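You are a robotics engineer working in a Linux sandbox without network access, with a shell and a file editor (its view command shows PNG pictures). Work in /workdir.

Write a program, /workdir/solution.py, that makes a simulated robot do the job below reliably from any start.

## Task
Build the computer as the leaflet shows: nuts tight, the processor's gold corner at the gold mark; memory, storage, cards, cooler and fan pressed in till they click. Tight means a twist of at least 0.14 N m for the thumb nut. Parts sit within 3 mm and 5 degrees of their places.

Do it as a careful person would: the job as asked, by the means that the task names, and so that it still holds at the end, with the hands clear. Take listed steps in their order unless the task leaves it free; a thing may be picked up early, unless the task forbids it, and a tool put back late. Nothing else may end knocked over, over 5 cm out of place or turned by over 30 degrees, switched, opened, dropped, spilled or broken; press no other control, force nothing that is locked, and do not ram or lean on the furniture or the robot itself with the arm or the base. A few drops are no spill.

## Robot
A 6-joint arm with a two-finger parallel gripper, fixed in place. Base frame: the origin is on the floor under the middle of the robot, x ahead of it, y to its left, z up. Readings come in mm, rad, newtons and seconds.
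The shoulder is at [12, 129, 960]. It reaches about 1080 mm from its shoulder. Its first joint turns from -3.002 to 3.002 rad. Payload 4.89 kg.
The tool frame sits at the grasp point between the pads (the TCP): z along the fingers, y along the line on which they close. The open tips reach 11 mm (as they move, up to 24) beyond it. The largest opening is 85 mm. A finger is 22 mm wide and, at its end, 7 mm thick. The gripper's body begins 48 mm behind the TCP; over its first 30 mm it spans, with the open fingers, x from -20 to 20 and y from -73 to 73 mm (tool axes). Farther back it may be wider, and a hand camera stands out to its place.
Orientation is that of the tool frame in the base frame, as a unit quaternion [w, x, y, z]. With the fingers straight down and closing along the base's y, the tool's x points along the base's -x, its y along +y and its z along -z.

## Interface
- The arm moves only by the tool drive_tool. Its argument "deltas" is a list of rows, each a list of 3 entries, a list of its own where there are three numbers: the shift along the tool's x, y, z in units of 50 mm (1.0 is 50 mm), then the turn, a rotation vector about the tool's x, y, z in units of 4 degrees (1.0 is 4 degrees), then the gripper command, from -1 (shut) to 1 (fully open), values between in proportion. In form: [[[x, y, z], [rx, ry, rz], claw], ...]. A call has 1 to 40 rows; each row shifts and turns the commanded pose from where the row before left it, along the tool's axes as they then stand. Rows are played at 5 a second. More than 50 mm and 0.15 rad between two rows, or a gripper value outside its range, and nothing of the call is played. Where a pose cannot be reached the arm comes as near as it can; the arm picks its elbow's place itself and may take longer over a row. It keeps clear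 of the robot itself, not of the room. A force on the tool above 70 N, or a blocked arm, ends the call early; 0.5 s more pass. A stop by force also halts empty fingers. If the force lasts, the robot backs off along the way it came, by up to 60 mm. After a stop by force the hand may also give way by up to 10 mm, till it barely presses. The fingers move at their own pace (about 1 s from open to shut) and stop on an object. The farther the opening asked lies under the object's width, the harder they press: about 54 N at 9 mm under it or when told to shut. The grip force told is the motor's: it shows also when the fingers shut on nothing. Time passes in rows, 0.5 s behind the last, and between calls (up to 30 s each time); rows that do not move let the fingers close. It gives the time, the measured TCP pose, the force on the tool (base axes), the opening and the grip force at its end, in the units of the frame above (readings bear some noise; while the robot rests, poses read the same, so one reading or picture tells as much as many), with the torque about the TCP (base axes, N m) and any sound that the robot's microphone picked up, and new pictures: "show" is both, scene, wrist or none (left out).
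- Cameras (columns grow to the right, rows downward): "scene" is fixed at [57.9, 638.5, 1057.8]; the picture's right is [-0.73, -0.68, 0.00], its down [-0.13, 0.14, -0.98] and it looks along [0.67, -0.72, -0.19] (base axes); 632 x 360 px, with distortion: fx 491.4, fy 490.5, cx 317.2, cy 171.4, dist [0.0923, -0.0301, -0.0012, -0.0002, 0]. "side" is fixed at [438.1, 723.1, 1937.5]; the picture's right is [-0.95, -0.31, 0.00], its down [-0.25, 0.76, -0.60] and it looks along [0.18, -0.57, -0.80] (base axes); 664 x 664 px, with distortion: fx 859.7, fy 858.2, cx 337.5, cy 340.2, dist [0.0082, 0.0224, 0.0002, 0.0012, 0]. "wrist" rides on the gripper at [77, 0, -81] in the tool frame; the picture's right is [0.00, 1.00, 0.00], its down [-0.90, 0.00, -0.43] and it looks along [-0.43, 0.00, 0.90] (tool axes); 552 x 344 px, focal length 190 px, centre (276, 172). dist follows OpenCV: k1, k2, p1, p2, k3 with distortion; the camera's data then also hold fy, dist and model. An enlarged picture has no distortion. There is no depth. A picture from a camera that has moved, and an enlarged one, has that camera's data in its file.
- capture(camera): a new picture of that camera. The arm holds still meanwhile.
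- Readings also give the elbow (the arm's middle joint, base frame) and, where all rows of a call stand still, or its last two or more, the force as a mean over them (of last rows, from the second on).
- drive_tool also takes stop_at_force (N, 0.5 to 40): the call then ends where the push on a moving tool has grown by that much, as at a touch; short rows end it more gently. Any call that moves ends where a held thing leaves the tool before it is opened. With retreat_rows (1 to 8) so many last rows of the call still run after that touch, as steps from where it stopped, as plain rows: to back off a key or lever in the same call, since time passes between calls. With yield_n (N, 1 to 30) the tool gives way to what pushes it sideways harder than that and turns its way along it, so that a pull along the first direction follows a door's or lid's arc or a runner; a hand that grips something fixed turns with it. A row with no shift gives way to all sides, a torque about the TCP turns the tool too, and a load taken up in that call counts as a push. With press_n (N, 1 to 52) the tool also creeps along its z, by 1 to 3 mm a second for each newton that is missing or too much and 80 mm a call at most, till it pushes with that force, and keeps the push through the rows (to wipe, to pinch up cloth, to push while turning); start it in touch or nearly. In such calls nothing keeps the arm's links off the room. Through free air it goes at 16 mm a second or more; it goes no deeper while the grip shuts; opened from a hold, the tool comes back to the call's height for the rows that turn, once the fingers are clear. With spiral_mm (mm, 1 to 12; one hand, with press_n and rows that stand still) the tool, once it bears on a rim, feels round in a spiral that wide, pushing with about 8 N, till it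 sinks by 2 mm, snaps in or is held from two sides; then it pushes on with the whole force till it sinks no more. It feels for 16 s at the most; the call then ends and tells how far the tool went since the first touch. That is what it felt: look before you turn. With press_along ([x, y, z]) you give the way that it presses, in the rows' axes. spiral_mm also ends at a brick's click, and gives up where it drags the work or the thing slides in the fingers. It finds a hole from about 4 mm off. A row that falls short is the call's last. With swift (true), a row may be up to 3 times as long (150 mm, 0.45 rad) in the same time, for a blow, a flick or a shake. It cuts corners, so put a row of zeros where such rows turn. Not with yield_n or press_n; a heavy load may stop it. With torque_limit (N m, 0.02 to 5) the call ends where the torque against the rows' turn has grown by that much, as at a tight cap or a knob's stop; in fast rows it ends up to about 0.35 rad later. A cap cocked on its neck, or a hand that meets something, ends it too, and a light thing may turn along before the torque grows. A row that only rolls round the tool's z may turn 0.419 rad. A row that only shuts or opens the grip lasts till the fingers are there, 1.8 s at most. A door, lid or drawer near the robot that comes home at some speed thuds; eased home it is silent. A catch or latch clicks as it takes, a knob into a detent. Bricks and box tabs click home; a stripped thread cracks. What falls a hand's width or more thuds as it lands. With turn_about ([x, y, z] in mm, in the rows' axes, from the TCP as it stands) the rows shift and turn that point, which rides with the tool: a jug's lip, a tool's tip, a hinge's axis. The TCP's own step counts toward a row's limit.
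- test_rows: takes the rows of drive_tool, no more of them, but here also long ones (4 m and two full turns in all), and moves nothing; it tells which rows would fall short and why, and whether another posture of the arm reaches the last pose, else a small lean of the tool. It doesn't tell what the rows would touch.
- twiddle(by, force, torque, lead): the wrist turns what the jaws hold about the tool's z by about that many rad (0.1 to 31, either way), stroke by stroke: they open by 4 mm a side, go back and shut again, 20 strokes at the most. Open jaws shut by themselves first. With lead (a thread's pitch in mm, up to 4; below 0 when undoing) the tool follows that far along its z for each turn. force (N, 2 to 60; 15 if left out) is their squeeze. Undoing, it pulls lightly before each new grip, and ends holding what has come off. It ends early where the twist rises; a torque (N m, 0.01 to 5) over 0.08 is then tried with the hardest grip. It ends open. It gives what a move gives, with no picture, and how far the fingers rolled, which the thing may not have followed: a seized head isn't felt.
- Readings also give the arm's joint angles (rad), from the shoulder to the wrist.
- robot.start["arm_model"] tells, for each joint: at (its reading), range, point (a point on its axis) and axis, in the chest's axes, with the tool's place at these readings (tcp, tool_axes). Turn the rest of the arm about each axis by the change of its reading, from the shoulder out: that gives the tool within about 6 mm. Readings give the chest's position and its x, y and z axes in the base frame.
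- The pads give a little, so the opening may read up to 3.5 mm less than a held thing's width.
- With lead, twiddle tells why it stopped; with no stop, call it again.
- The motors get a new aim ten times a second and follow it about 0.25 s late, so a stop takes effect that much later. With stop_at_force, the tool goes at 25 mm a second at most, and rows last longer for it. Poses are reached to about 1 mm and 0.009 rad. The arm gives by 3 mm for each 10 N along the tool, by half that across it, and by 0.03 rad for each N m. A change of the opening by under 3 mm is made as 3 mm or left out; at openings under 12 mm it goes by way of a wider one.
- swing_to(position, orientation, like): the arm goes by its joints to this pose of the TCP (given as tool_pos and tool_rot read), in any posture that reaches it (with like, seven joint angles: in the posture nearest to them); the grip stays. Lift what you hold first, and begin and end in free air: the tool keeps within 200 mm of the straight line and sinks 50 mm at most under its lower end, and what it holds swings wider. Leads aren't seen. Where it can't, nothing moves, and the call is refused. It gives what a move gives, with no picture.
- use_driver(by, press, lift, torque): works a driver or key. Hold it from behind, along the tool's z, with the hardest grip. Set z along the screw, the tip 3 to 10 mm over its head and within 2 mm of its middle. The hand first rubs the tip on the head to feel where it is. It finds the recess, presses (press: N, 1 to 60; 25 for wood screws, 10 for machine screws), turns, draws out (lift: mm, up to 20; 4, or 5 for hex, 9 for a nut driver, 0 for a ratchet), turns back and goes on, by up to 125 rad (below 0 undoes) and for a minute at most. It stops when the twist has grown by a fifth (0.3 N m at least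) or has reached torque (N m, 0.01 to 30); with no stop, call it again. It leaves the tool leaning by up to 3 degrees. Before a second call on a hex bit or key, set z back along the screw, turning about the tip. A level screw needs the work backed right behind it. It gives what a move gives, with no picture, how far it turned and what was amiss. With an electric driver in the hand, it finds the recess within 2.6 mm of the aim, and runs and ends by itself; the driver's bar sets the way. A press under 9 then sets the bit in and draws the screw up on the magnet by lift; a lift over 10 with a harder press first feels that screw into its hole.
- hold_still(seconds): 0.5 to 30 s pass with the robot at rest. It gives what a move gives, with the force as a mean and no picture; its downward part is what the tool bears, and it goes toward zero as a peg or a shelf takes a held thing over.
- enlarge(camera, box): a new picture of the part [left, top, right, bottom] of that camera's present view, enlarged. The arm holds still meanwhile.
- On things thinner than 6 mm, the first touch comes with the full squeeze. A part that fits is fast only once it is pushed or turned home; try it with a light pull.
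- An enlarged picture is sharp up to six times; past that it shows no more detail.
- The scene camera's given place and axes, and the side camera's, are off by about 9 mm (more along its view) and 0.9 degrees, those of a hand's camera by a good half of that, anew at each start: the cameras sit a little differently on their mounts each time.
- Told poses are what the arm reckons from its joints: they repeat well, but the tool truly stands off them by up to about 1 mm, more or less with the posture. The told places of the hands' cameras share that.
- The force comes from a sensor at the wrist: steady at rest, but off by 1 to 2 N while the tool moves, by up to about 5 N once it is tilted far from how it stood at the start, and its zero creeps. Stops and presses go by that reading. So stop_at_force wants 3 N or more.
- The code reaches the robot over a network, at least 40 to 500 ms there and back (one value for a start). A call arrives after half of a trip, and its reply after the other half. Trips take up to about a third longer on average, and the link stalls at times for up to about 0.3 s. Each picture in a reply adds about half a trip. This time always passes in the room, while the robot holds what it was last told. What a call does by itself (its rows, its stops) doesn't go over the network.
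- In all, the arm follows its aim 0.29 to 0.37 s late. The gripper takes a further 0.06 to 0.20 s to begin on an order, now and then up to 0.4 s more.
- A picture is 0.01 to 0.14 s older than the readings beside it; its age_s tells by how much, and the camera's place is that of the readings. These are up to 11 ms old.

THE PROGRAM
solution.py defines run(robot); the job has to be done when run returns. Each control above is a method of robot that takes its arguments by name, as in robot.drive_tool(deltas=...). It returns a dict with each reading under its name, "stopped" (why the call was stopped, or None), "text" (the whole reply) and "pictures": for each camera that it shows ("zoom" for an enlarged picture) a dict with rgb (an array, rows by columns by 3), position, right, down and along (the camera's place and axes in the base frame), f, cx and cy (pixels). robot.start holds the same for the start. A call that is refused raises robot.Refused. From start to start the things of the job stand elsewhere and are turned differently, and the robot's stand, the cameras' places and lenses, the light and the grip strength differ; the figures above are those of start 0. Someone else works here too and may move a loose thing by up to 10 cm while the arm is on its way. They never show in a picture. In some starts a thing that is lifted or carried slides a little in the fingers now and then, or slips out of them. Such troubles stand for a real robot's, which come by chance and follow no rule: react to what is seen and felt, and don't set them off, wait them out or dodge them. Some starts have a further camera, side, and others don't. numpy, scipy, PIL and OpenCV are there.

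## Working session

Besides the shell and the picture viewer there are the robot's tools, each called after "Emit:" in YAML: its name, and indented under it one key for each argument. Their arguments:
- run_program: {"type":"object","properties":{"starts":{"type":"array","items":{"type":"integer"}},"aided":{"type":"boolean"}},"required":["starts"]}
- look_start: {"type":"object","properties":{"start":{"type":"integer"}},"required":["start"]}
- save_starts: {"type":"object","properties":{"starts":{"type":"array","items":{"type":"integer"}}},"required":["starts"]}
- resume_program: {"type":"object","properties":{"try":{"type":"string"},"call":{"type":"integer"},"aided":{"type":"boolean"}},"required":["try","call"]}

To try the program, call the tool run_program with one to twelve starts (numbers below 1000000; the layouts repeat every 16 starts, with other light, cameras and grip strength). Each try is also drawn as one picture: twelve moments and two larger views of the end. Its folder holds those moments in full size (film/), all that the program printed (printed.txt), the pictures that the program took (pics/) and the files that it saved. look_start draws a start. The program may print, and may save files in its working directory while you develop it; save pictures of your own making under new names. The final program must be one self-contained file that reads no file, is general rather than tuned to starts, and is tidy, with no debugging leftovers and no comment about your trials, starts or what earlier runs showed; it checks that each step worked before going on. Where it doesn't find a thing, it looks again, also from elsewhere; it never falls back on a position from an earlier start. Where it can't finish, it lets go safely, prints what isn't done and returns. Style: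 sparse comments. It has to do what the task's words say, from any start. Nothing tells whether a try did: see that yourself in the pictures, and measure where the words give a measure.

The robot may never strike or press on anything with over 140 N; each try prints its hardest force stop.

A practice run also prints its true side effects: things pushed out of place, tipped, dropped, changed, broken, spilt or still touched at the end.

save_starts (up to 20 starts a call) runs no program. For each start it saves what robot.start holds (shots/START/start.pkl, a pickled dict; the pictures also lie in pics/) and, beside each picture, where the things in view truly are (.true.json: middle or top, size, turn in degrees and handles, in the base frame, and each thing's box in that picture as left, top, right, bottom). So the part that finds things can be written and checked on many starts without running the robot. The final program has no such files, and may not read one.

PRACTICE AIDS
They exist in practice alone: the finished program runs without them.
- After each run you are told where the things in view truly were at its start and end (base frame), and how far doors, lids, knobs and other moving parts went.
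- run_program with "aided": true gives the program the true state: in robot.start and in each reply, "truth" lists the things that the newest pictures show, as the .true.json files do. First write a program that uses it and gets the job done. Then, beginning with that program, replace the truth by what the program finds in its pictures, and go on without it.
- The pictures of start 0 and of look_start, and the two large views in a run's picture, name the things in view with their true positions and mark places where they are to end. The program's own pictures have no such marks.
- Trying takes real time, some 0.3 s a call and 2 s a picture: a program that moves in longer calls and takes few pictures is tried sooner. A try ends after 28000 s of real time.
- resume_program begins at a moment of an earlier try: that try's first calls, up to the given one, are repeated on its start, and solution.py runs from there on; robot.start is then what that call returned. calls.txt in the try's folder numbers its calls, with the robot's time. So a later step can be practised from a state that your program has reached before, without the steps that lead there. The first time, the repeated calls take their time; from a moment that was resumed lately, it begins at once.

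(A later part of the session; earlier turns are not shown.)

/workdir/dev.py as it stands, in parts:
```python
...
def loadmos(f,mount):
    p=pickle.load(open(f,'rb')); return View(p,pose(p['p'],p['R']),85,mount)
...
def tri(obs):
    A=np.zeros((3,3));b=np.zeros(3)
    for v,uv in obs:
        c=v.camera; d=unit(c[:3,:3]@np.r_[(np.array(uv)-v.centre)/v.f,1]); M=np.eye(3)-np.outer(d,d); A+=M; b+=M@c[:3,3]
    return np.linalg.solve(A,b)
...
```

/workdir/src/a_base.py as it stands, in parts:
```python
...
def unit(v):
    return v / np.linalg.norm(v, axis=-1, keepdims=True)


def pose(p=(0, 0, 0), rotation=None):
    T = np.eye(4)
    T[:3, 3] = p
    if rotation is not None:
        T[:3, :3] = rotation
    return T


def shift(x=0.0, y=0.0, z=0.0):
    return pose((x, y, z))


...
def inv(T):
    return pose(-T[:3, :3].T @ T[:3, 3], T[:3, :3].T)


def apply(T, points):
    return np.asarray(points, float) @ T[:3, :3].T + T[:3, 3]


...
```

```bash
cd /workdir; cat src/d_arm.py src/z_dev.py dev.py util.py; cat exp/e1.py
```

```text
# ---------------------------------------------------------------- the arm

CAMERA = pose((77.1, 0, -81.7), [[0, -0.90288, -0.42989], [1, 0, 0], [0, -0.42989, 0.90288]])
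DOWN = pose(rotation=np.diag([-1.0, 1, -1]))
SHOULDER = np.array([60.0, 0, 960])
UPPER_ARM, FOREARM, WRIST_SIDE, WRIST_AHEAD, WRIST_TO_TCP = 425.0, 392.0, 134.0, 100.0, 242.0
FULL_OPEN = 85.0


def posture(T):
    """Joint angles, spare reach, and the elbow and wrist points for a tool pose; None if out of reach."""
    z = T[:3, 2]
    wrist = T[:3, 3] - WRIST_TO_TCP * z - SHOULDER
    radius = np.hypot(*wrist[:2])
    if radius < 2 * WRIST_SIDE:
        return None
    pan = np.arctan2(wrist[1], wrist[0]) - np.arcsin(WRIST_SIDE / radius)
    out, left = np.array([np.cos(pan), np.sin(pan), 0]), np.array([-np.sin(pan), np.cos(pan), 0])
    if abs(z @ left) > 0.93:
        return None
    ahead = unit(np.cross(z, left))
    inner = wrist - WRIST_AHEAD * ahead - WRIST_SIDE * left
    span = np.linalg.norm(inner)
    spare = UPPER_ARM + FOREARM - span
    if spare < 1 or span < 200:
        return None
    bend = np.arccos((span ** 2 - UPPER_ARM ** 2 - FOREARM ** 2) / (2 * UPPER_ARM * FOREARM))
    lift = np.arctan2(inner @ out, inner[2]) - np.arctan2(FOREARM * np.sin(bend), UPPER_ARM + FOREARM * np.cos(bend))
    pitch = lift + bend + np.arctan2(ahead[2], ahead @ out)
    roll = np.arctan2(-T[:3, 1] @ ahead, T[:3, 1] @ np.cross(ahead, z)) * -1
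    if not -1.1 < pitch < 4.7:
        return None
    elbow = UPPER_ARM * (np.sin(lift) * out + np.cos(lift) * Z)
    joints = np.array([pan, lift, 0, bend, pitch, np.arccos(z @ left), roll])
    return joints, spare, SHOULDER + np.array([elbow, inner, inner + WRIST_SIDE * left, wrist])


def reachable(T, spare=4.0):
    found = posture(T)
    return found is not None and found[1] >= spare and abs(found[0][6]) < 2.98


def passable(path):
    """Whether the arm can follow these poses without running a joint into its limit."""
    found = [posture(T) for T in path]
    if any(f is None for f in found):
        return False
    rolls = np.array([f[0][6] for f in found])
    return np.abs(rolls[1:]).max() < 3.03 and np.abs(np.diff(rolls)).max() < 1.5


def between(A, B, step=40.0, angle=0.13, long_way=False):
    """Poses on the line from A to B, with the turn about the vertical kept apart from the tilt."""
    x, y, z, w = Rotation.from_matrix(B[:3, :3] @ A[:3, :3].T).as_quat()
    spin = wrap(2 * np.arctan2(z, w))
    tilt = as_six(turn(Z, -spin) @ pose(rotation=B[:3, :3] @ A[:3, :3].T))[3:]
    if long_way:
        spin -= np.copysign(2 * np.pi, spin)
    count = max(1, int(np.ceil(max(np.linalg.norm(B[:3, 3] - A[:3, 3]) / step,
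                                   np.hypot(spin, np.linalg.norm(tilt)) / angle))))
    return [pose(A[:3, 3] + t * (B[:3, 3] - A[:3, 3]), (turn(Z, t * spin) @ turn(tilt, t) @ A)[:3, :3])
            for t in np.arange(1, count + 1) / count]


class Arm:
    """Tracks the commanded pose (aim) beside the measured one (at)."""

    def __init__(self, robot):
        self.robot = robot
        self.mount = np.eye(4)
        self.read(robot.start)
        self.aim = self.at.copy()
        self.opening = FULL_OPEN if self.width > 80 else 0.0 if robot.start['grip_force'] > 10 else self.width

    def read(self, reply):
        w, x, y, z = reply['tool_rot']
        self.at = pose(reply['tool_pos'], Rotation.from_quat([x, y, z, w]).as_matrix())
        self.width, self.text, self.stopped = reply['width'], reply['text'], reply['stopped']
        self.force = np.array(reply.get('mean force', reply['ft_force']))
        self.torque = np.array(reply['wrist_torque'])
        self.grip_force = reply['grip_force']

    def play(self, path, **options):
        """Drives through the poses; False if something stopped it."""
        for first in range(0, len(path), 40):
            part = [self.aim] + path[first:first + 40]
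            steps = [as_six(inv(A) @ B) for A, B in zip(part, part[1:])]
            claw = float(np.clip(2 * self.opening / FULL_OPEN - 1, -1, 1))
            rows = [[(s[:3] / 50).tolist(), (s[3:] / (4 * DEG)).tolist(), claw] for s in steps]
            self.read(self.robot.drive_tool(deltas=rows, **options))
            log('play', self, part, options)  # dev
            self.aim = part[-1]
            if self.stopped:
                self.aim = self.at.copy()
                if "on the row's line" in self.stopped:
                    fine = [T for A, B in zip(part, part[1:]) for T in between(A, B, 0.2, 0.002)]
                    self.aim = min(fine, key=lambda T: np.dot(gap(T, self.at), (1, 30)))
                return False
        return True

    def line(self, *targets, step=40.0, angle=0.13, rest=0, **options):
        path = [self.aim]
        for T in targets:
            path += between(path[-1], T, step, angle)
        return self.play(path[1:] + path[-1:] * rest, **options)

    def grip(self, opening):
        self.opening = float(np.clip(opening, 0, FULL_OPEN))
        self.play([self.aim] * 2)

    def look(self, zoom=1.0, at=(276, 172)):
        """A picture from the hand's camera, enlarged about a pixel."""
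        if zoom <= 1.02:
            picture = self.robot.capture(camera='wrist')['pictures']['wrist']
        else:
            half = np.array([276, 172]) / zoom
            at = np.clip(at, half, np.array([552, 344]) - half)
            picture = self.robot.enlarge(camera='wrist', box=np.r_[at - half, at + half].tolist())['pictures']['zoom']
        view = View(picture, self.at, self.width, self.mount)
        log('look', self, view)  # dev
        return view


import pickle, time
_L=open('log.txt','w'); _N=[0]; _T0=time.time()
np.set_printoptions(precision=2,suppress=True,linewidth=200)
def say(*a):
    print(*a,file=_L); _L.flush()
def log(kind,*a):
    if kind=='play':
        arm,part,opt=a; e=as_six(inv(part[-1])@arm.at)
        extra=[l for l in arm.text.split('\n') if l.split(':')[0] not in('time','tool_pos','tool_rot','ft_force','mean force','wrist_torque','width','grip_force','joint angles','elbow','chest position','chest axes','stops so far',"joints allow a turn about the tool's z of")]
        say('  %s n%d at %s e %s %s F %s M %s w %.1f g %.0f %s %s'%(arm.text.split('\n')[0][6:],len(part)-1,arm.at[:3,3].round(1),e[:3].round(1),(e[3:]*1000).round().astype(int),arm.force.round(1),arm.torque,arm.width,arm.grip_force,opt or '',' | '.join(extra).replace("the force on the tool changed by as much as was asked; the commanded pose now lies on the row's line, as far along as the tool got",'touch')))
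    elif kind=='look':
        arm,v=a; _N[0]+=1; v.n=_N[0]
        ok,buf=cv2.imencode('.png',v.rgb)
        pickle.dump(dict(png=buf,f=v.f,centre=v.centre,told=v.told,tool=v.tool,width=v.width,mount=v.mount.copy()),open('v%03d.pkl'%v.n,'wb'))
        say('  view',v.n,'f %.0f'%v.f)
    else: say(kind,*a)
import pickle, glob, sys, os, time, json
from PIL import Image, ImageDraw
from util import sheet
for f in sorted(glob.glob('/workdir/src/[a-y]_*.py')): exec(compile(open(f).read(),f,'exec'))
np.set_printoptions(precision=2,suppress=True,linewidth=160)
def loadmos(f,mount):
    p=pickle.load(open(f,'rb')); return View(p,pose(p['p'],p['R']),85,mount)
def draw(view,items,k=1,others=(),crop=None):
    im=cv2.resize(view.rgb,None,fx=k,fy=k,interpolation=cv2.INTER_CUBIC); allp=[]
    for i,(s,T) in enumerate(items):
        pts,_=view.outline(s,T,list(others)+[it for j,it in enumerate(items) if j!=i])
        uv=(view.project(apply(T,pts))+0.5)*k-0.5; allp.append(uv)
        for u in uv: cv2.circle(im,tuple(np.round(u*16).astype(int)),12,[(255,0,255),(0,255,255),(255,255,0)][i%3],-1,cv2.LINE_AA,4)
    if crop is not None and len(np.vstack(allp)):
        a=np.vstack(allp); lo=np.maximum(a.min(0)-crop,0).astype(int); hi=(a.max(0)+crop).astype(int); im=im[lo[1]:hi[1],lo[0]:hi[0]]
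    return im
def rectify(view,T,x0,x1,y0,y1,s,step=10):
    xs=x0+(np.arange(int((x1-x0)*s))+.5)/s; ys=y1-(np.arange(int((y1-y0)*s))+.5)/s
    Xg,Yg=np.meshgrid(xs,ys); uv=view.project(apply(T,np.stack([Xg,Yg,0*Xg],-1))).astype(np.float32)
    im=Image.fromarray(cv2.remap(view.rgb,uv,None,cv2.INTER_CUBIC)); d=ImageDraw.Draw(im)
    for x in range(int(np.ceil(x0/step))*step,int(x1)+1,step):
        d.text(((x-x0)*s-6,2),str(x),fill='red')
        for y in range(int(np.ceil(y0/step))*step,int(y1)+1,step): d.rectangle([(x-x0)*s-1,(y1-y)*s-1,(x-x0)*s,(y1-y)*s],fill='red')
    for y in range(int(np.ceil(y0/step))*step,int(y1)+1,step): d.text((2,(y1-y)*s-5),str(y),fill='red')
    return np.array(im)
def tri(obs):
    A=np.zeros((3,3));b=np.zeros(3)
    for v,uv in obs:
        c=v.camera; d=unit(c[:3,:3]@np.r_[(np.array(uv)-v.centre)/v.f,1]); M=np.eye(3)-np.outer(d,d); A+=M; b+=M@c[:3,3]
    return np.linalg.solve(A,b)
def fitdims(build,P,fits,fixed=(),widths=(1.5,1,.6,.4,.25,.2),prior=3.0):
    """build(P)->Shape; fits: list of Fit (each own pose). Optimises dims and poses."""
    P=dict(P); P0=dict(P); keys=[k for k in P if k not in fixed]
    for w in widths:
      for it in range(2):
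        s=build(P); D=[]
        for k in keys:
            for e in (1e-4,-1e-4):
                s2=build({**P,k:P[k]+e})
                if len(s2.points)==len(s.points): break
            D.append(((s2.points-s.points)/e,(s2.bulge-s.bulge)/e))
        n=len(keys); N=n+6*len(fits); H=np.zeros((N,N)); g=np.zeros(N)
        for j,f in enumerate(fits):
            f.shape=s
            for v in f.views:
                eye=apply(inv(f.T),v.camera[:3,3]); side=np.cross(s.tangents,unit(s.points-eye)); side/=np.maximum(np.linalg.norm(side,axis=1),1e-6)[:,None]
                allp=s.points+s.bulge[:,None]*side
                pts,tan=v.outline(s,f.T,f.others)
                if not len(pts): continue
                from scipy.spatial import cKDTree
                idx=cKDTree(np.c_[allp,s.tangents]).query(np.c_[pts,tan])[1]
                uv,nr,sc,off,st=v.edges_near(f.T,pts,tan,3*w+.5)
                miss=off*sc[:,None]; wt=st/(st+6)*np.exp(-.5*(miss/np.maximum(w,.7*sc)[:,None])**2); b=wt.argmax(1); r=np.arange(len(pts)); miss=miss[r,b]; wt=wt[r,b]/.25
                tc=inv(v.camera)@f.T; loc=apply(tc,pts); own=np.c_[nr,-(nr*loc[:,:2]).sum(1)/loc[:,2]]@tc[:3,:3]
                J=np.zeros((len(pts),N))
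                for i,(dp,db) in enumerate(D): J[:,i]=((dp[idx]+db[idx,None]*side[idx])*own).sum(1)
                J[:,n+6*j:n+6*j+6]=np.c_[own,np.cross(pts,own)]
                H+=J.T@(J*wt[:,None]); g+=J.T@(miss*wt)
            sl=slice(n+6*j,n+6*j+6); H[sl,sl]+=np.diag(f.slack**-2); g[sl]-=as_six(inv(f.start)@f.T)/f.slack**2
        H[:n,:n]+=np.eye(n)/prior**2; g[:n]-=np.array([P[k]-P0[k] for k in keys])/prior**2
        d=np.linalg.solve(H,g)
        for i,k in enumerate(keys): P[k]+=d[i]
        for j,f in enumerate(fits): f.T=f.T@nudge(d[n+6*j:n+6*j+6])
    sg=np.sqrt(np.diag(np.linalg.inv(H)))
    print(' '.join('%s=%.2f%s'%(k,P[k],'?' if sg[i]>.3 else '') for i,k in enumerate(keys)))
    for f in fits: f.shape=build(P)
    return P
def B(P,n): return [P[n+k] for k in('x0','x1','y0','y1')]
def mk(**kw):
    P={}
    for n,v in kw.items():
        if np.isscalar(v): P[n]=float(v)
        else:
            for k,x in zip(('x0','x1','y0','y1','z1','z0'),v): P[n+k]=float(x)
    return P
def last(): return sorted(glob.glob('/workdir/runs/*'))[-1]
def loadview(run,n,mount=None):
    d=pickle.load(open('%s/v%03d.pkl'%(run,n),'rb')); T=d['told']
    v=View(dict(rgb=cv2.imdecode(d['png'],1),f=d['f'],cx=d['centre'][0]+.5,cy=d['centre'][1]+.5,position=T[:3,3],right=T[:3,0],down=T[:3,1],along=T[:3,2]),d['tool'],d['width'],d['mount'] if mount is None else mount); v.n=n
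    return v
import numpy as np, pickle, cv2, json
from PIL import Image, ImageDraw
def ray(p,u,v):
    if 'dist' in p:
        K=np.array([[p['f'],0,p['cx']],[0,p.get('fy',p['f']),p['cy']],[0,0,1]])
        x,y=cv2.undistortPoints(np.array([[[u,v]]],float),K,np.array(p['dist'],float)).ravel()
    else: x,y=(u-p['cx'])/p['f'],(v-p['cy'])/p['f']
    return x*np.array(p['right'])+y*np.array(p['down'])+np.array(p['along'])
def bp(p,u,v,z):
    d=ray(p,u,v); o=np.array(p['position']); return o+d*(z-o[2])/d[2]
def proj(p,P):
    P=np.asarray(P,float)-np.array(p['position'])
    x,y,z=P@np.array(p['right']),P@np.array(p['down']),P@np.array(p['along'])
    x,y=x/z,y/z
    if 'dist' in p:
        k1,k2,p1,p2,k3=p['dist']; r2=x*x+y*y; s=1+k1*r2+k2*r2*r2
        x,y=x*s+2*p1*x*y+p2*(r2+2*x*x),y*s+p1*(r2+2*y*y)+2*p2*x*y
    return np.stack([x*p['f']+p['cx'],y*p.get('fy',p['f'])+p['cy']],-1)
def ortho(p,x0,x1,y0,y1,z,s):
    xs=np.arange(x1,x0,-1/s); ys=np.arange(y1,y0,-1/s)
    X,Y=np.meshgrid(xs,ys,indexing='ij')
    uv=proj(p,np.stack([X,Y,np.full_like(X,z)],-1)).astype(np.float32)
    return cv2.remap(p['rgb'],uv[...,0],uv[...,1],cv2.INTER_CUBIC)
def grid(im,x1,y1,s,step=50):
    im=Image.fromarray(im); d=ImageDraw.Draw(im)
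    for x in range(int(x1//step*step),int(x1-im.size[1]/s),-step):
        d.line([0,(x1-x)*s,12,(x1-x)*s],fill='yellow'); d.text((14,(x1-x)*s-5),str(x),fill='yellow')
        for y in range(int(y1//step*step),int(y1-im.size[0]/s),-step):
            d.ellipse([(y1-y)*s-1,(x1-x)*s-1,(y1-y)*s+1,(x1-x)*s+1],fill='cyan')
    for y in range(int(y1//step*step),int(y1-im.size[0]/s),-step):
        d.line([(y1-y)*s,0,(y1-y)*s,12],fill='yellow'); d.text(((y1-y)*s-10,14),str(y),fill='yellow')
    return im
def sheet(files,out='/tmp/s.png',cols=2,w=None,rot=False):
    ims=[Image.open(f).convert('RGB') if isinstance(f,str) else (Image.fromarray(f) if isinstance(f,np.ndarray) else f) for f in files]
    if rot: ims=[i.rotate(180) for i in ims]
    w=w or ims[0].size[0]
    ims=[i.resize((w,int(i.size[1]*w/i.size[0])),Image.LANCZOS) for i in ims]
    h=max(i.size[1] for i in ims)
    W=Image.new('RGB',(w*cols,h*((len(ims)+cols-1)//cols)))
    for k,i in enumerate(ims): W.paste(i,((k%cols)*w,(k//cols)*h))
    W.save(out)
def hand(yaw,tilt=0): return turn(Z,yaw)@turn(Y,-tilt)@DOWN
def run(robot):
    a=Arm(robot); tray=flat(721.9,-6.2,740,-90*DEG)
    sc=robot.start['pictures']['scene']; P=sc['position']+sc['along']*650
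    face=np.arctan2(sc['along'][1],sc['along'][0])
    say(P,face)
    def shot(name,p,z):
        d=p-sc['position']; u=sc['cx']+sc['f']*(d@sc['right'])/(d@sc['along']); v=sc['cy']+sc['f']*(d@sc['down'])/(d@sc['along'])
        u=np.clip(u,316/z,632-316/z); v=np.clip(v,180/z,360-180/z)
        pic=robot.enlarge(camera='scene',box=[u-316/z,v-180/z,u+316/z,v+180/z])['pictures']['zoom']; pic['tool']=a.at; pickle.dump(pic,open(name+'.pkl','wb'))
    a.line(shift(600,-100,1000)@DOWN)
    for k,yaw in enumerate((face+np.pi/2,face)):
        a.line(shift(*(P+[0,0,-100]))@hand(yaw),rest=2); shot('hand%d'%k,P+[0,0,20],1.5)
    for name,x,y,z,w in(('gpu',357,100,75,40),('net',290,53,57,25),('drive',399,53,75,25),('mem',359,-33,45,25)):
        G=tray@shift(x,y,z)@hand(0)
        a.opening=w
        a.line(raised(G,120)); a.line(raised(G,30),rest=2); a.look(1); a.look(2,(276,172))
        a.line(G,stop_at_force=6); a.grip(0); a.line(raised(G,25),stop_at_force=25); a.line(raised(G,130),rest=2); a.look(1); a.look(2,(276,172))
        for k,yaw in enumerate((face-np.pi/2,face+np.pi/2,face)):
            a.line(shift(*(P+[0,0,40]))@hand(yaw),rest=2); shot(name+str(k),P,3.6)
        a.line(raised(G,130)); a.line(raised(G,25)); a.line(G,stop_at_force=6); a.grip(w); a.line(raised(G,120))
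        T=raised(G,125); a.read(robot.swing_to(position=T[:3,3].tolist(),orientation=np.roll(Rotation.from_matrix(T[:3,:3]).as_quat(),1).tolist())); a.aim=T; say('swing',a.text.split('\n')[0],as_six(inv(T)@a.at)*[1,1,1,1e3,1e3,1e3])
```

```bash
cd /workdir; ls runs runs/004_start10 runs/006_start10 shots/0 start0/pics pics
```

```text
pics:

runs:
002_start0
003_start0
004_start10
005_start10
006_start10

runs/004_start10:
boardA.pkl
boardA.png
boardB.pkl
boardB.png
boardC.pkl
boardC.png
calls.txt
coolA.pkl
coolA.png
coolB.pkl
coolB.png
coolC.pkl
coolC.png
fanA.pkl
fanA.png
fanB.pkl
fanB.png
film
film.png
pics
printed.txt
rackA.pkl
rackA.png
rackB.pkl
rackB.png
rackC.pkl
rackC.png
rackD.pkl
rackD.png
solution.py
trayA.pkl
trayA.png
trayB.pkl
trayB.png
trayC.pkl
trayC.png

runs/006_start10:
calls.txt
drive0.pkl
drive1.pkl
drive2.pkl
film
film.png
gpu0.pkl
gpu1.pkl
gpu2.pkl
hand0.pkl
hand1.pkl
log.txt
mem0.pkl
mem1.pkl
mem2.pkl
net0.pkl
net1.pkl
net2.pkl
pics
printed.txt
solution.py
v001.pkl
v002.pkl
v003.pkl
v004.pkl
v005.pkl
v006.pkl
v007.pkl
v008.pkl
v009.pkl
v010.pkl
v011.pkl
v012.pkl
v013.pkl
v014.pkl
v015.pkl
v016.pkl

shots/0:
pics
start.pkl

start0/pics:
000_scene.json
000_scene.png
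000_side.json
000_side.png
000_wrist.json
000_wrist.png
```

View /workdir/start0/pics/000_side.png

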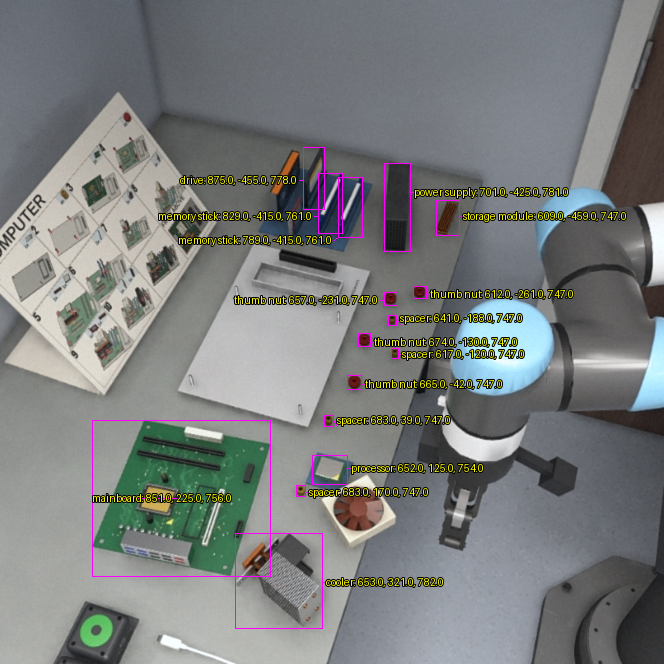

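View /workdir/start0/pics/000_scene.png

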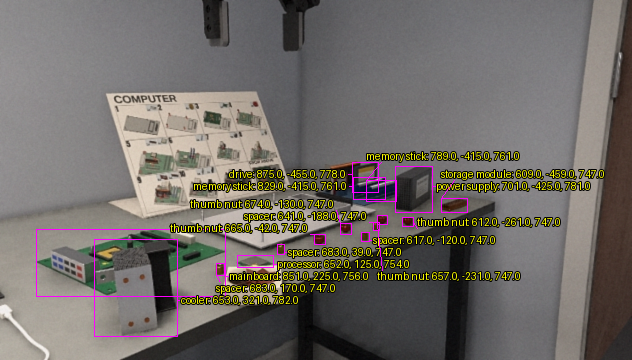

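```bash
cd /workdir; ls shots/10/pics; cat shots/10/pics/*scene*.true.json | head -c 5000; cat runs/004_start10/solution.py | tail -40
```

```text
000_scene.json
000_scene.png
000_scene.true.json
000_side.json
000_side.png
000_side.true.json
000_wrist.json
000_wrist.png
000_wrist.true.json
{"time_s": 0.0, "things": [{"name": "mainboard", "centre": [760.0, 324.0, 756.0], "size": [220.0, 210.0, 32.0], "yaw": 101.0, "tilt": 0, "foot_top_z": [740.0, 772.0], "box": [110, 210, 278, 300]}, {"name": "spacer", "centre": [482.0, 328.0, 747.0], "size": [13.0, 13.0, 14.0], "yaw": 73.0, "tilt": 0, "foot_top_z": [740.0, 754.0], "box": [300, 305, 309, 317]}, {"name": "spacer", "centre": [549.0, -58.0, 747.0], "size": [13.0, 13.0, 14.0], "yaw": 31.0, "tilt": 0, "foot_top_z": [740.0, 754.0], "box": [401, 211, 407, 219]}, {"name": "spacer", "centre": [510.0, -350.0, 747.0], "size": [13.0, 13.0, 14.0], "yaw": 158.0, "tilt": 0, "foot_top_z": [740.0, 754.0], "box": [477, 178, 484, 185]}, {"name": "spacer", "centre": [564.0, 45.0, 747.0], "size": [13.0, 13.0, 14.0], "yaw": 25.0, "tilt": 0, "foot_top_z": [740.0, 754.0], "box": [366, 225, 373, 234]}, {"name": "processor", "centre": [552.0, 175.0, 754.0], "size": [38.0, 45.0, 4.0], "yaw": -90.0, "tilt": 0, "foot_top_z": [752.0, 756.0], "box": [321, 245, 349, 262]}, {"name": "power supply", "centre": [606.0, -382.0, 781.0], "size": [40.0, 150.0, 82.0], "yaw": -3.0, "tilt": 0, "foot_top_z": [740.0, 821.0], "box": [429, 135, 476, 181]}, {"name": "drive", "centre": [775.0, -405.0, 778.0], "size": [7.0, 100.0, 70.0], "yaw": 0.0, "tilt": 0, "foot_top_z": [743.0, 813.0], "box": [391, 128, 413, 159]}, {"name": "thumb nut", "centre": [547.0, -180.0, 747.0], "size": [21.0, 21.0, 15.0], "yaw": -179.0, "tilt": 0, "foot_top_z": [740.0, 755.0], "box": [429,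 193, 438, 202]}, {"name": "thumb nut", "centre": [505.0, -60.0, 747.0], "size": [21.0, 21.0, 15.0], "yaw": -81.0, "tilt": 0, "foot_top_z": [740.0, 755.0], "box": [417, 215, 428, 225]}, {"name": "thumb nut", "centre": [556.0, -115.0, 747.0], "size": [21.0, 21.0, 15.0], "yaw": -116.0, "tilt": 0, "foot_top_z": [740.0, 755.0], "box": [410, 201, 420, 209]}, {"name": "thumb nut", "centre": [616.0, -262.0, 747.0], "size": [21.0, 21.0, 15.0], "yaw": 152.0, "tilt": 0, "foot_top_z": [740.0, 755.0], "box": [420, 176, 429, 184]}, {"name": "storage module", "centre": [518.0, -452.0, 747.0], "size": [80.0, 22.0, 14.0], "yaw": 76.0, "tilt": 0, "foot_top_z": [740.0, 754.0], "box": [482, 163, 509, 176]}, {"name": "memory stick", "centre": [689.0, -365.0, 761.0], "size": [6.0, 133.0, 36.0], "yaw": 0.0, "tilt": 2, "foot_top_z": [743.0, 779.0], "box": [407, 147, 432, 169]}, {"name": "memory stick", "centre": [729.0, -365.0, 761.0], "size": [6.0, 133.0, 36.0], "yaw": 0.0, "tilt": 2, "foot_top_z": [743.0, 779.0], "box": [394, 144, 423, 165]}, {"name": "cooler", "centre": [564.0, 369.0, 782.0], "size": [91.0, 86.0, 106.0], "yaw": -166.0, "tilt": 90, "foot_top_z": [737.0, 827.0], "box": [210, 250, 285, 328]}]}        w,h=552/z,344/z
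        W=np.zeros((344*ny,552*nx,3),np.uint8); first=None
        for j in range(ny):
            for i in range(nx):
                p=s.robot.enlarge(camera='wrist',box=[l+i*w,t+j*h,l+(i+1)*w,t+(j+1)*h])['pictures']['zoom']
                if first is None: first=dict(p)
                ox=int(round(first['cx']-p['cx']));oy=int(round(first['cy']-p['cy']))
                hh=min(344,W.shape[0]-oy);ww=min(552,W.shape[1]-ox)
                W[oy:oy+hh,ox:ox+ww]=p['rgb'][:hh,:ww]
        first['rgb']=W; first['p']=s.p; first['R']=s.R
        print(name,{k:v for k,v in first.items() if k!='rgb'})
        Image.fromarray(W).save(name+'.png'); pickle.dump(first,open(name+'.pkl','wb'))
    def campose(s,target,dist,yaw,pitch):
        R=down(yaw,pitch); al=R@np.array([-0.43,0,0.9029])
        return np.array(target)-al*dist-R@np.array([77,0,-81.]),R
def run(robot):
    a=A(robot)
    a.go([600,-100,1000],down(0))
    views=[('rackA',[755,-365,770],300,-30,0),('rackB',[755,-365,770],300,-90,-15),('rackC',[755,-365,770],300,-150,10),('rackD',[755,-365,770],260,0,25.5),
      ('trayA',[725,-180,750],260,0,25.5),('trayB',[725,-180,750],260,-60,-10),('trayC',[725,0,750],300,0,25.5),
      ('boardA',[760,324,745],300,0,25.5),('boardB',[760,324,745],260,10,-15),('boardC',[760,324,745],260,100,-15),
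      ('coolA',[564,369,780],260,0,25.5),('coolB',[564,369,780],260,100,-15),('coolC',[564,369,780],260,20,-15),('fanA',[560,220,770],240,-45,-15),('fanB',[560,220,770],240,130,-15)]
    for name,tg,d,yaw,pit in views:
        p,R=a.campose(tg,d,yaw,pit)
        a.go((a.p+p)/2+[-30,0,40],Rot.from_matrix([a.R,R]).mean().as_matrix())
        a.go(p,R); a.go(p,R)
        a.mosaic(name,166,69,2,3,5)
    a.go([560,0,950],down(45))
    a.go([590,-50,850],down(0),g=-1)
    r=a.go([590,-50,700],stop_at_force=4); print(r['text'])
    a.go(a.p+[0,0,3])
    r=a.go(a.p+[30,0,0],stop_at_force=20); print(r['text'])
    a.go(a.p+[-10,0,0]);a.go(a.p+[0,0,120])
    robot.capture(camera='side')
    a.go([640,-290,860],down(-90))
    r=a.go([640,-290,700],stop_at_force=4); print(r['text'])
    a.go(a.p+[0,0,2])
    r=a.go(a.p+[45,0,0],stop_at_force=20); print(r['text'])
    a.go(a.p+[-10,0,0]);a.go(a.p+[0,0,120])
    robot.capture(camera='side')
```

View /workdir/runs/004_start10/coolA.png

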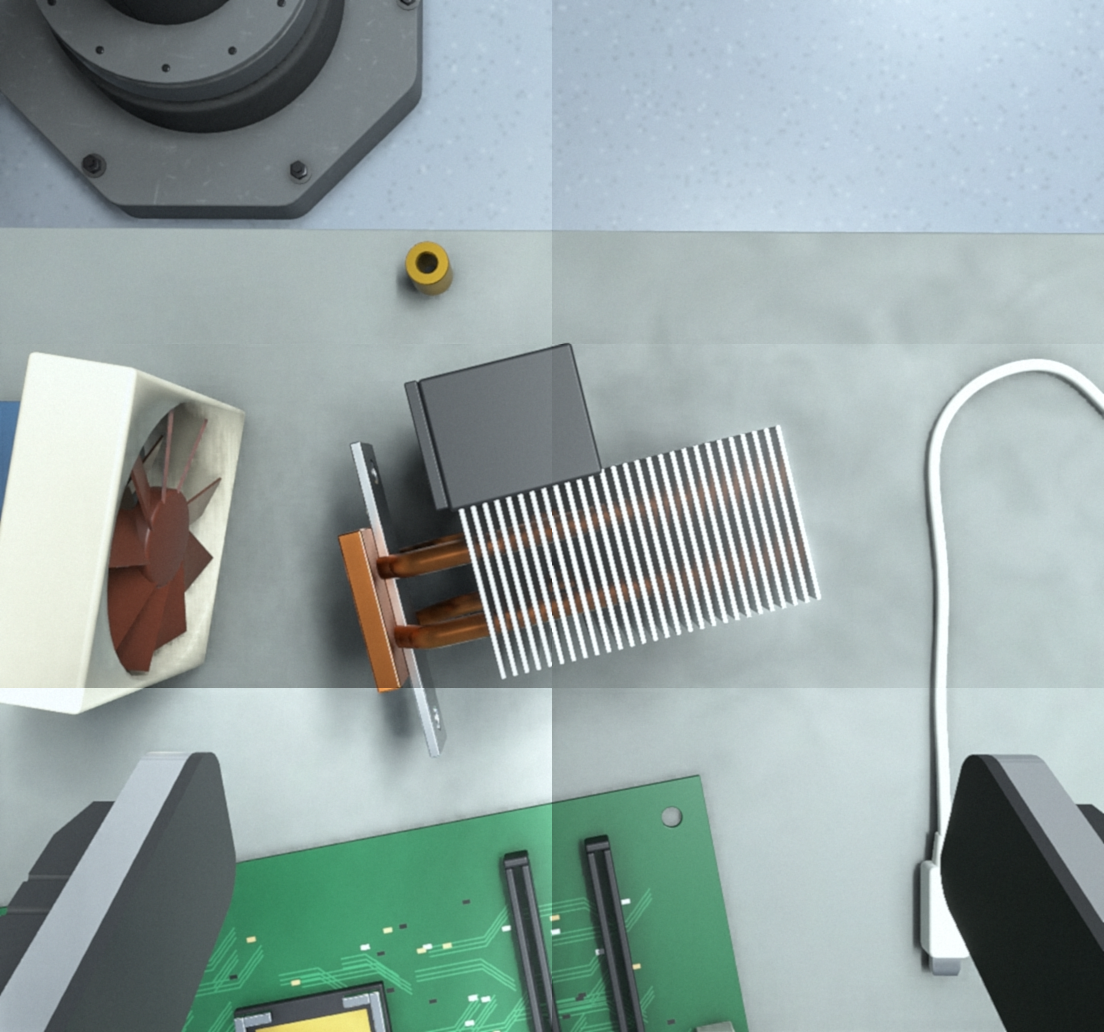

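View /workdir/runs/004_start10/coolB.png

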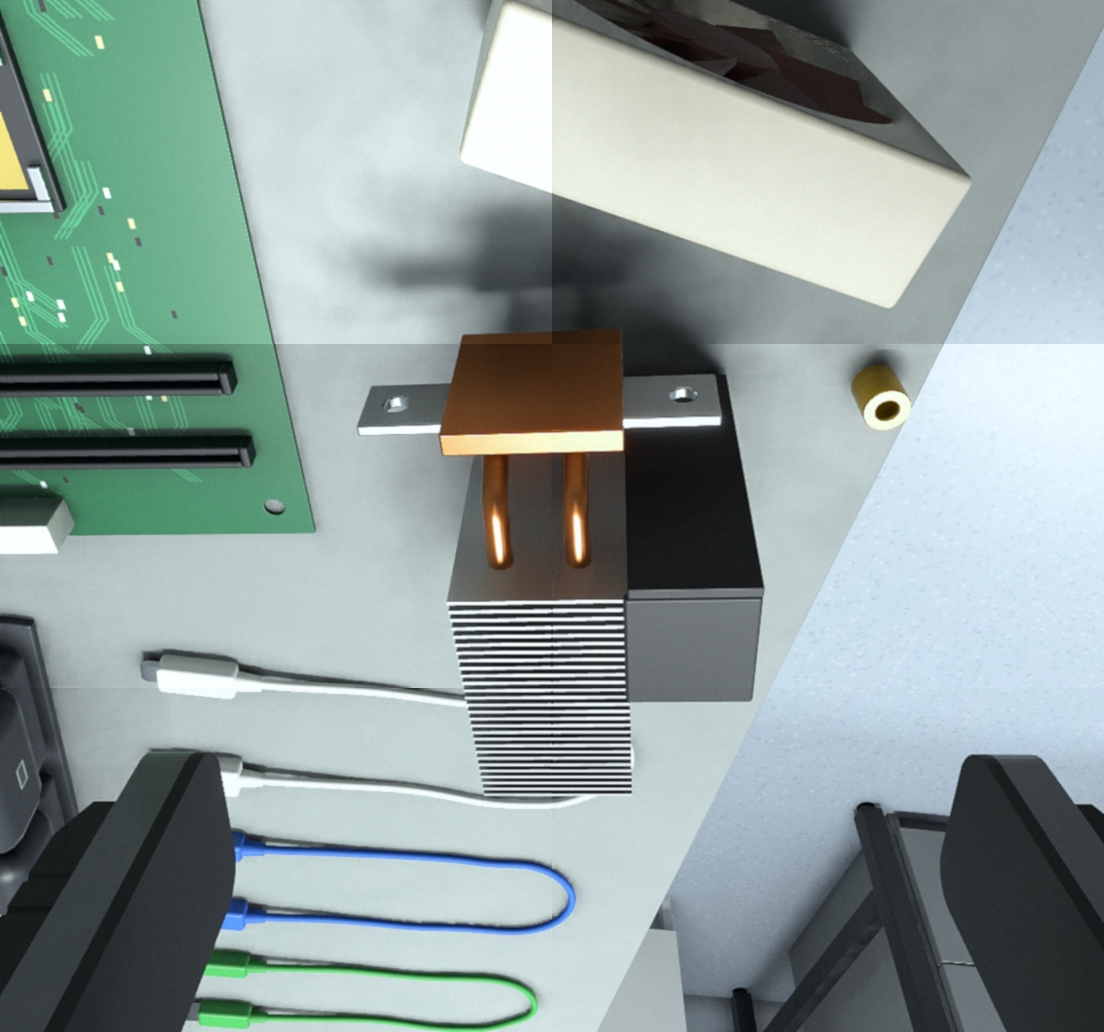

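View /workdir/runs/004_start10/coolC.png

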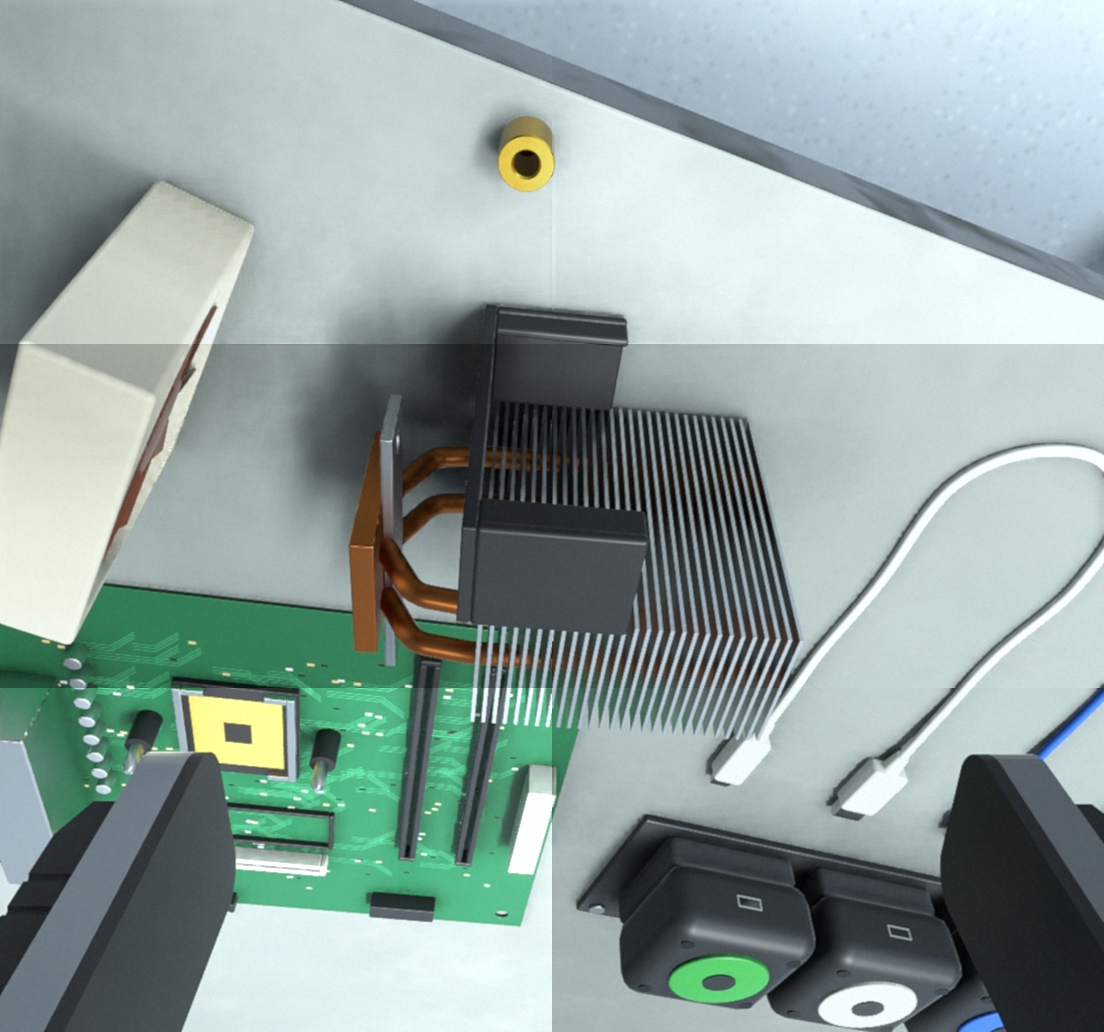

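View /workdir/runs/004_start10/fanA.png

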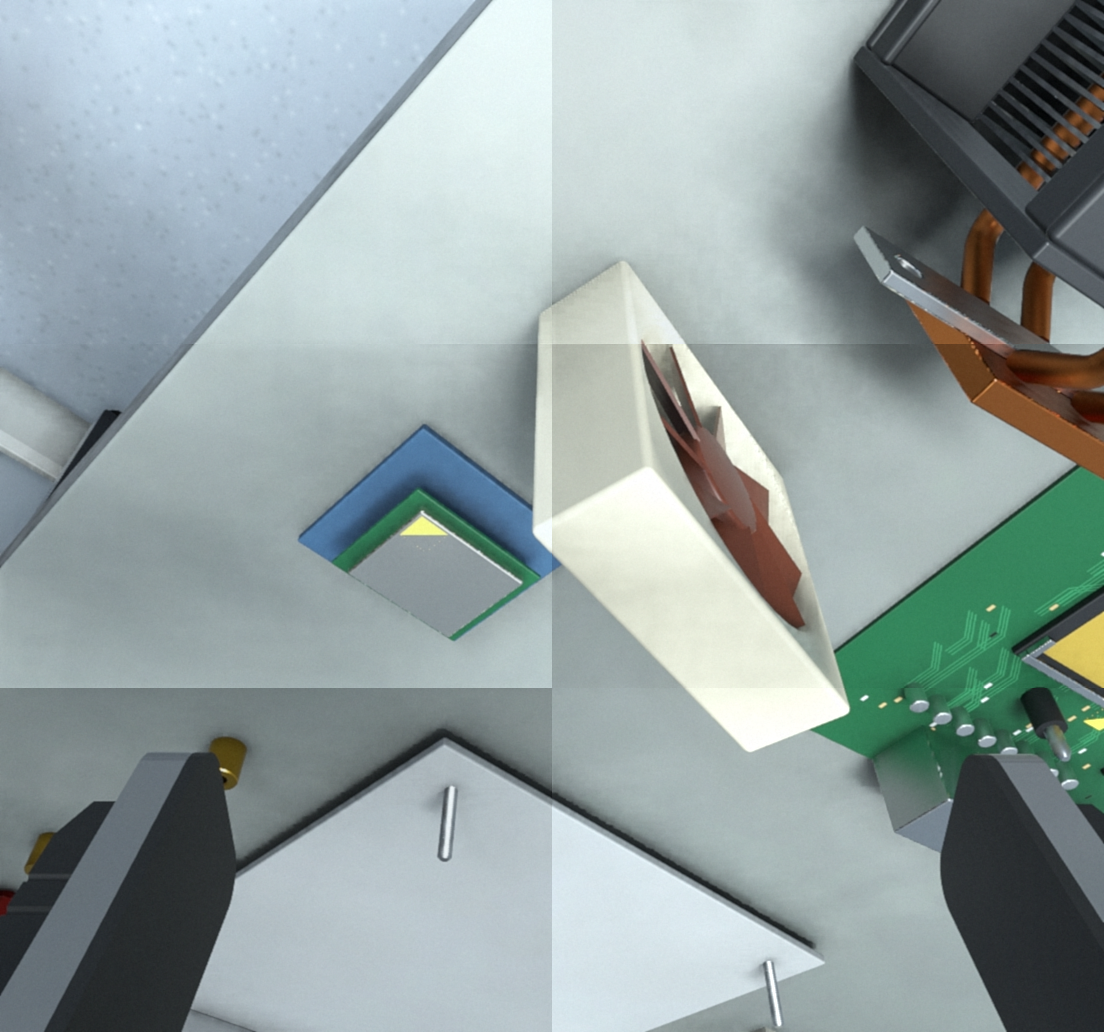

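View /workdir/runs/004_start10/fanB.png

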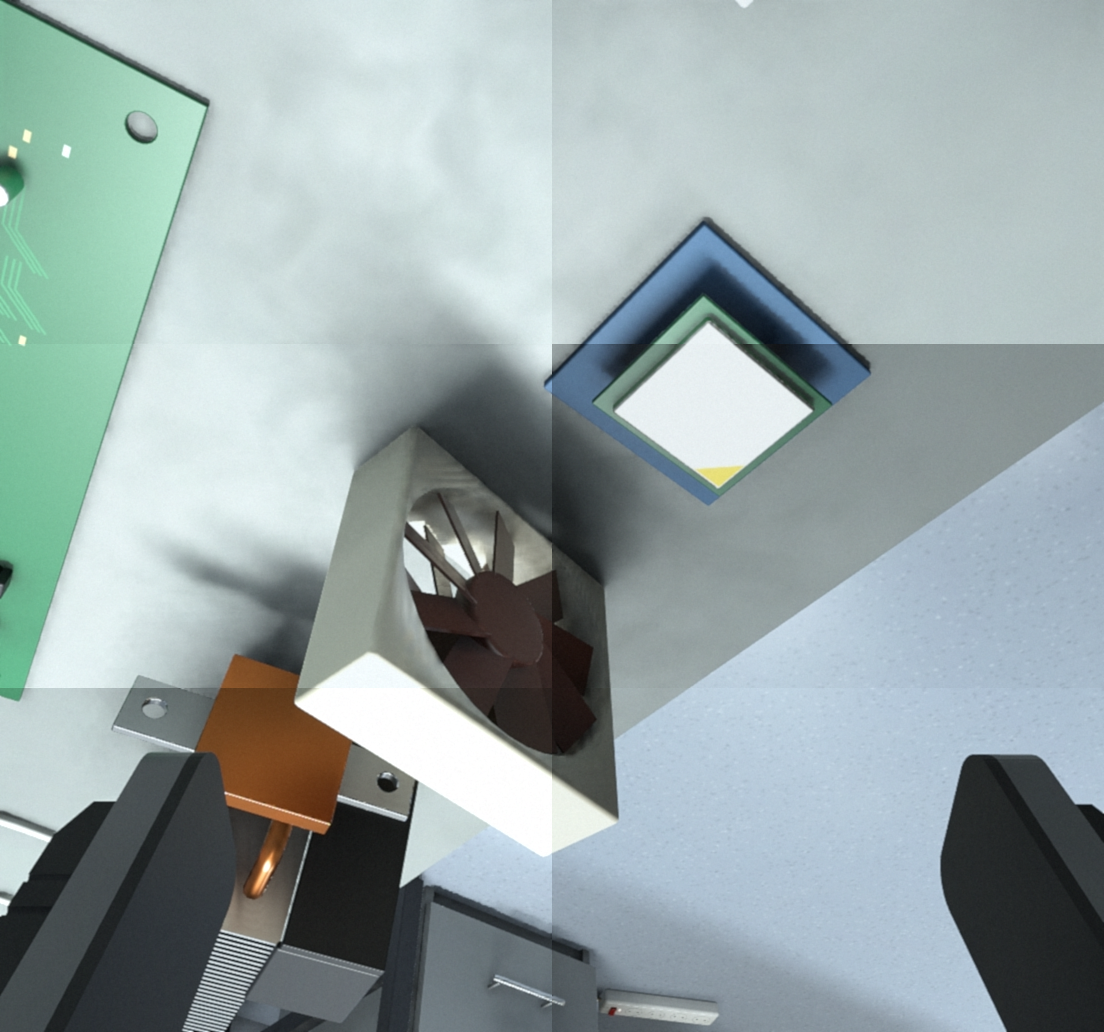

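```bash
cd /workdir; ls /tmp/cal10.pkl /tmp/tray10.pkl; mkdir -p cal; cp /tmp/cal10.pkl /tmp/tray10.pkl cal/; python3 - <<'E'
from dev import *
mount,bT=pickle.load(open('cal/cal10.pkl','rb'))
V={n:loadmos('runs/004_start10/%s.pkl'%n,mount) for n in 'coolA coolB coolC fanA fanB'.split()}
A,Bv,C=V['coolA'],V['coolB'],V['coolC']
P={}
P['fin_top+x']=tri([(A,(779,425)),(Bv,(631,793)),(C,(800,640))])
P['fin_top-x']=tri([(A,(820,598)),(Bv,(484,794))])
P['fin_bot-x']=tri([(A,(503,679)),(Bv,(448,602))])
P['cheek_top_out']=tri([(A,(569,343)),(Bv,(752,700)),(C,(646,541))])
P['cheek_top_in']=tri([(A,(601,470)),(Bv,(631,700)),(C,(626,634))])
P['shelf_out']=tri([(A,(405,384)),(Bv,(763,587)),(C,(462,528))])
P['cu+x_bot']=tri([(A,(339,537)),(Bv,(623,432)),(C,(350,545))])
P['cu-x_bot']=tri([(A,(379,691)),(Bv,(441,435)),(C,(356,651))])
P['cu+x_top']=tri([(A,(360,532)),(Bv,(623,452)),(C,(375,546))])
P['strap+x']=tri([(A,(351,444)),(Bv,(720,418))])
P['strap-x']=tri([(A,(431,756)),(Bv,(358,428))])
P['hole+']=tri([(Bv,(682,394)),(V['fanB'],(388,782))])
P['hole-']=tri([(Bv,(396,404)),(V['fanB'],(154,707))])
P['cu+x_low']=tri([(Bv,(621,330)),(C,(374,436))])
P['shelf_low']=tri([(Bv,(724,375)),(C,(486,305))])
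z=unit(P['fin_top-x']-P['fin_bot-x']); x=unit(P['strap+x']-P['strap-x']); x=unit(x-z*(x@z)); y=np.cross(z,x)
T=pose((P['hole+']+P['hole-'])/2,np.stack([x,y,z],1)); T=T@shift(z=apply(inv(T),P['cu+x_bot'])[2])
print(T)
for k,p in P.items(): print(k,p,apply(inv(T),p))
pickle.dump(T,open('cal/cool10.pkl','wb'))
FA,FB=V['fanA'],V['fanB']
print('fan',tri([(Bv,(969,183)),(FA,(536,530)),(FB,(618,820))]),tri([(Bv,(890,307)),(FA,(650,468)),(FB,(545,855))]),tri([(Bv,(462,158)),(FA,(848,709)),(FB,(297,702))]),tri([(FA,(750,750)),(FB,(372,653))]))
print('cpu',tri([(FA,(419,488)),(FB,(719,495))]),tri([(FA,(454,640)),(FB,(704,296))]),tri([(FA,(333,566)),(FB,(832,403))]),tri([(FA,(540,576)),(FB,(594,402))]))
print('lid',tri([(FA,(422,514)),(FB,(717,488))]),tri([(FA,(449,638)),(FB,(709,322))]),tri([(FA,(349,573)),(FB,(812,409))]),tri([(FA,(521,583)),(FB,(615,409))]))
print('pad',tri([(FA,(424,428)),(FB,(710,505))]),tri([(FA,(300,540)),(FB,(869,374))]))
E
```

```text
/tmp/cal10.pkl
/tmp/tray10.pkl
[[ -0.97   0.05  -0.25 580.17]
 [ -0.25   0.01   0.97 318.5 ]
 [  0.05   1.    -0.   782.19]
 [  0.     0.     0.     1.  ]]
fin_top+x [537.09 415.59 824.21] [ 19.89  41.18 104.67]
fin_top-x [575.45 425.88 821.91] [-19.89  41.   105.14]
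fin_bot-x [593.68 354.64 822.02] [-19.89  41.    31.59]
cheek_top_out [519.32 368.84 827.56] [48.82 42.92 63.78]
cheek_top_in [547.06 376.16 826.12] [20.1  43.02 64.  ]
shelf_out [528.69 332.87 827.75] [48.67 43.07 26.61]
cu+x_bot [562.22 313.95 805.54] [19.74 22.33  0.  ]
cu-x_bot [600.08 323.54 803.39] [-19.38  22.26  -0.09]
cu+x_top [560.92 319.26 805.22] [19.66 22.02  5.47]
strap+x [538.74 314.21 793.48] [41.74  9.08  6.1 ]
strap-x [619.22 334.7  789.04] [-41.43   9.08   6.  ]
hole+ [545.97 314.86 784.33] [34.1   0.33  4.95]
hole- [611.7  332.56 780.04] [-34.1   -0.33   5.81]
cu+x_low [560.37 312.68 763.76] [ 19.62 -19.5   -0.71]
shelf_low [524.62 331.71 742.55] [ 48.36 -42.24  26.63]
fan [521.01 246.72 819.6 ] [524.55 269.94 819.65] [602.26 257.79 819.47] [598.83 234.76 819.79]
cpu [529.71 193.22 753.19] [574.31 156.22 753.65] [530.48 155.59 754.16] [573.96 193.05 753.16]
lid [534.3  190.02 757.1 ] [570.43 158.92 757.09] [534.23 158.97 756.57] [570.16 189.68 756.34]
pad [522.08 202.18 742.93] [522.57 147.18 743.05]
```

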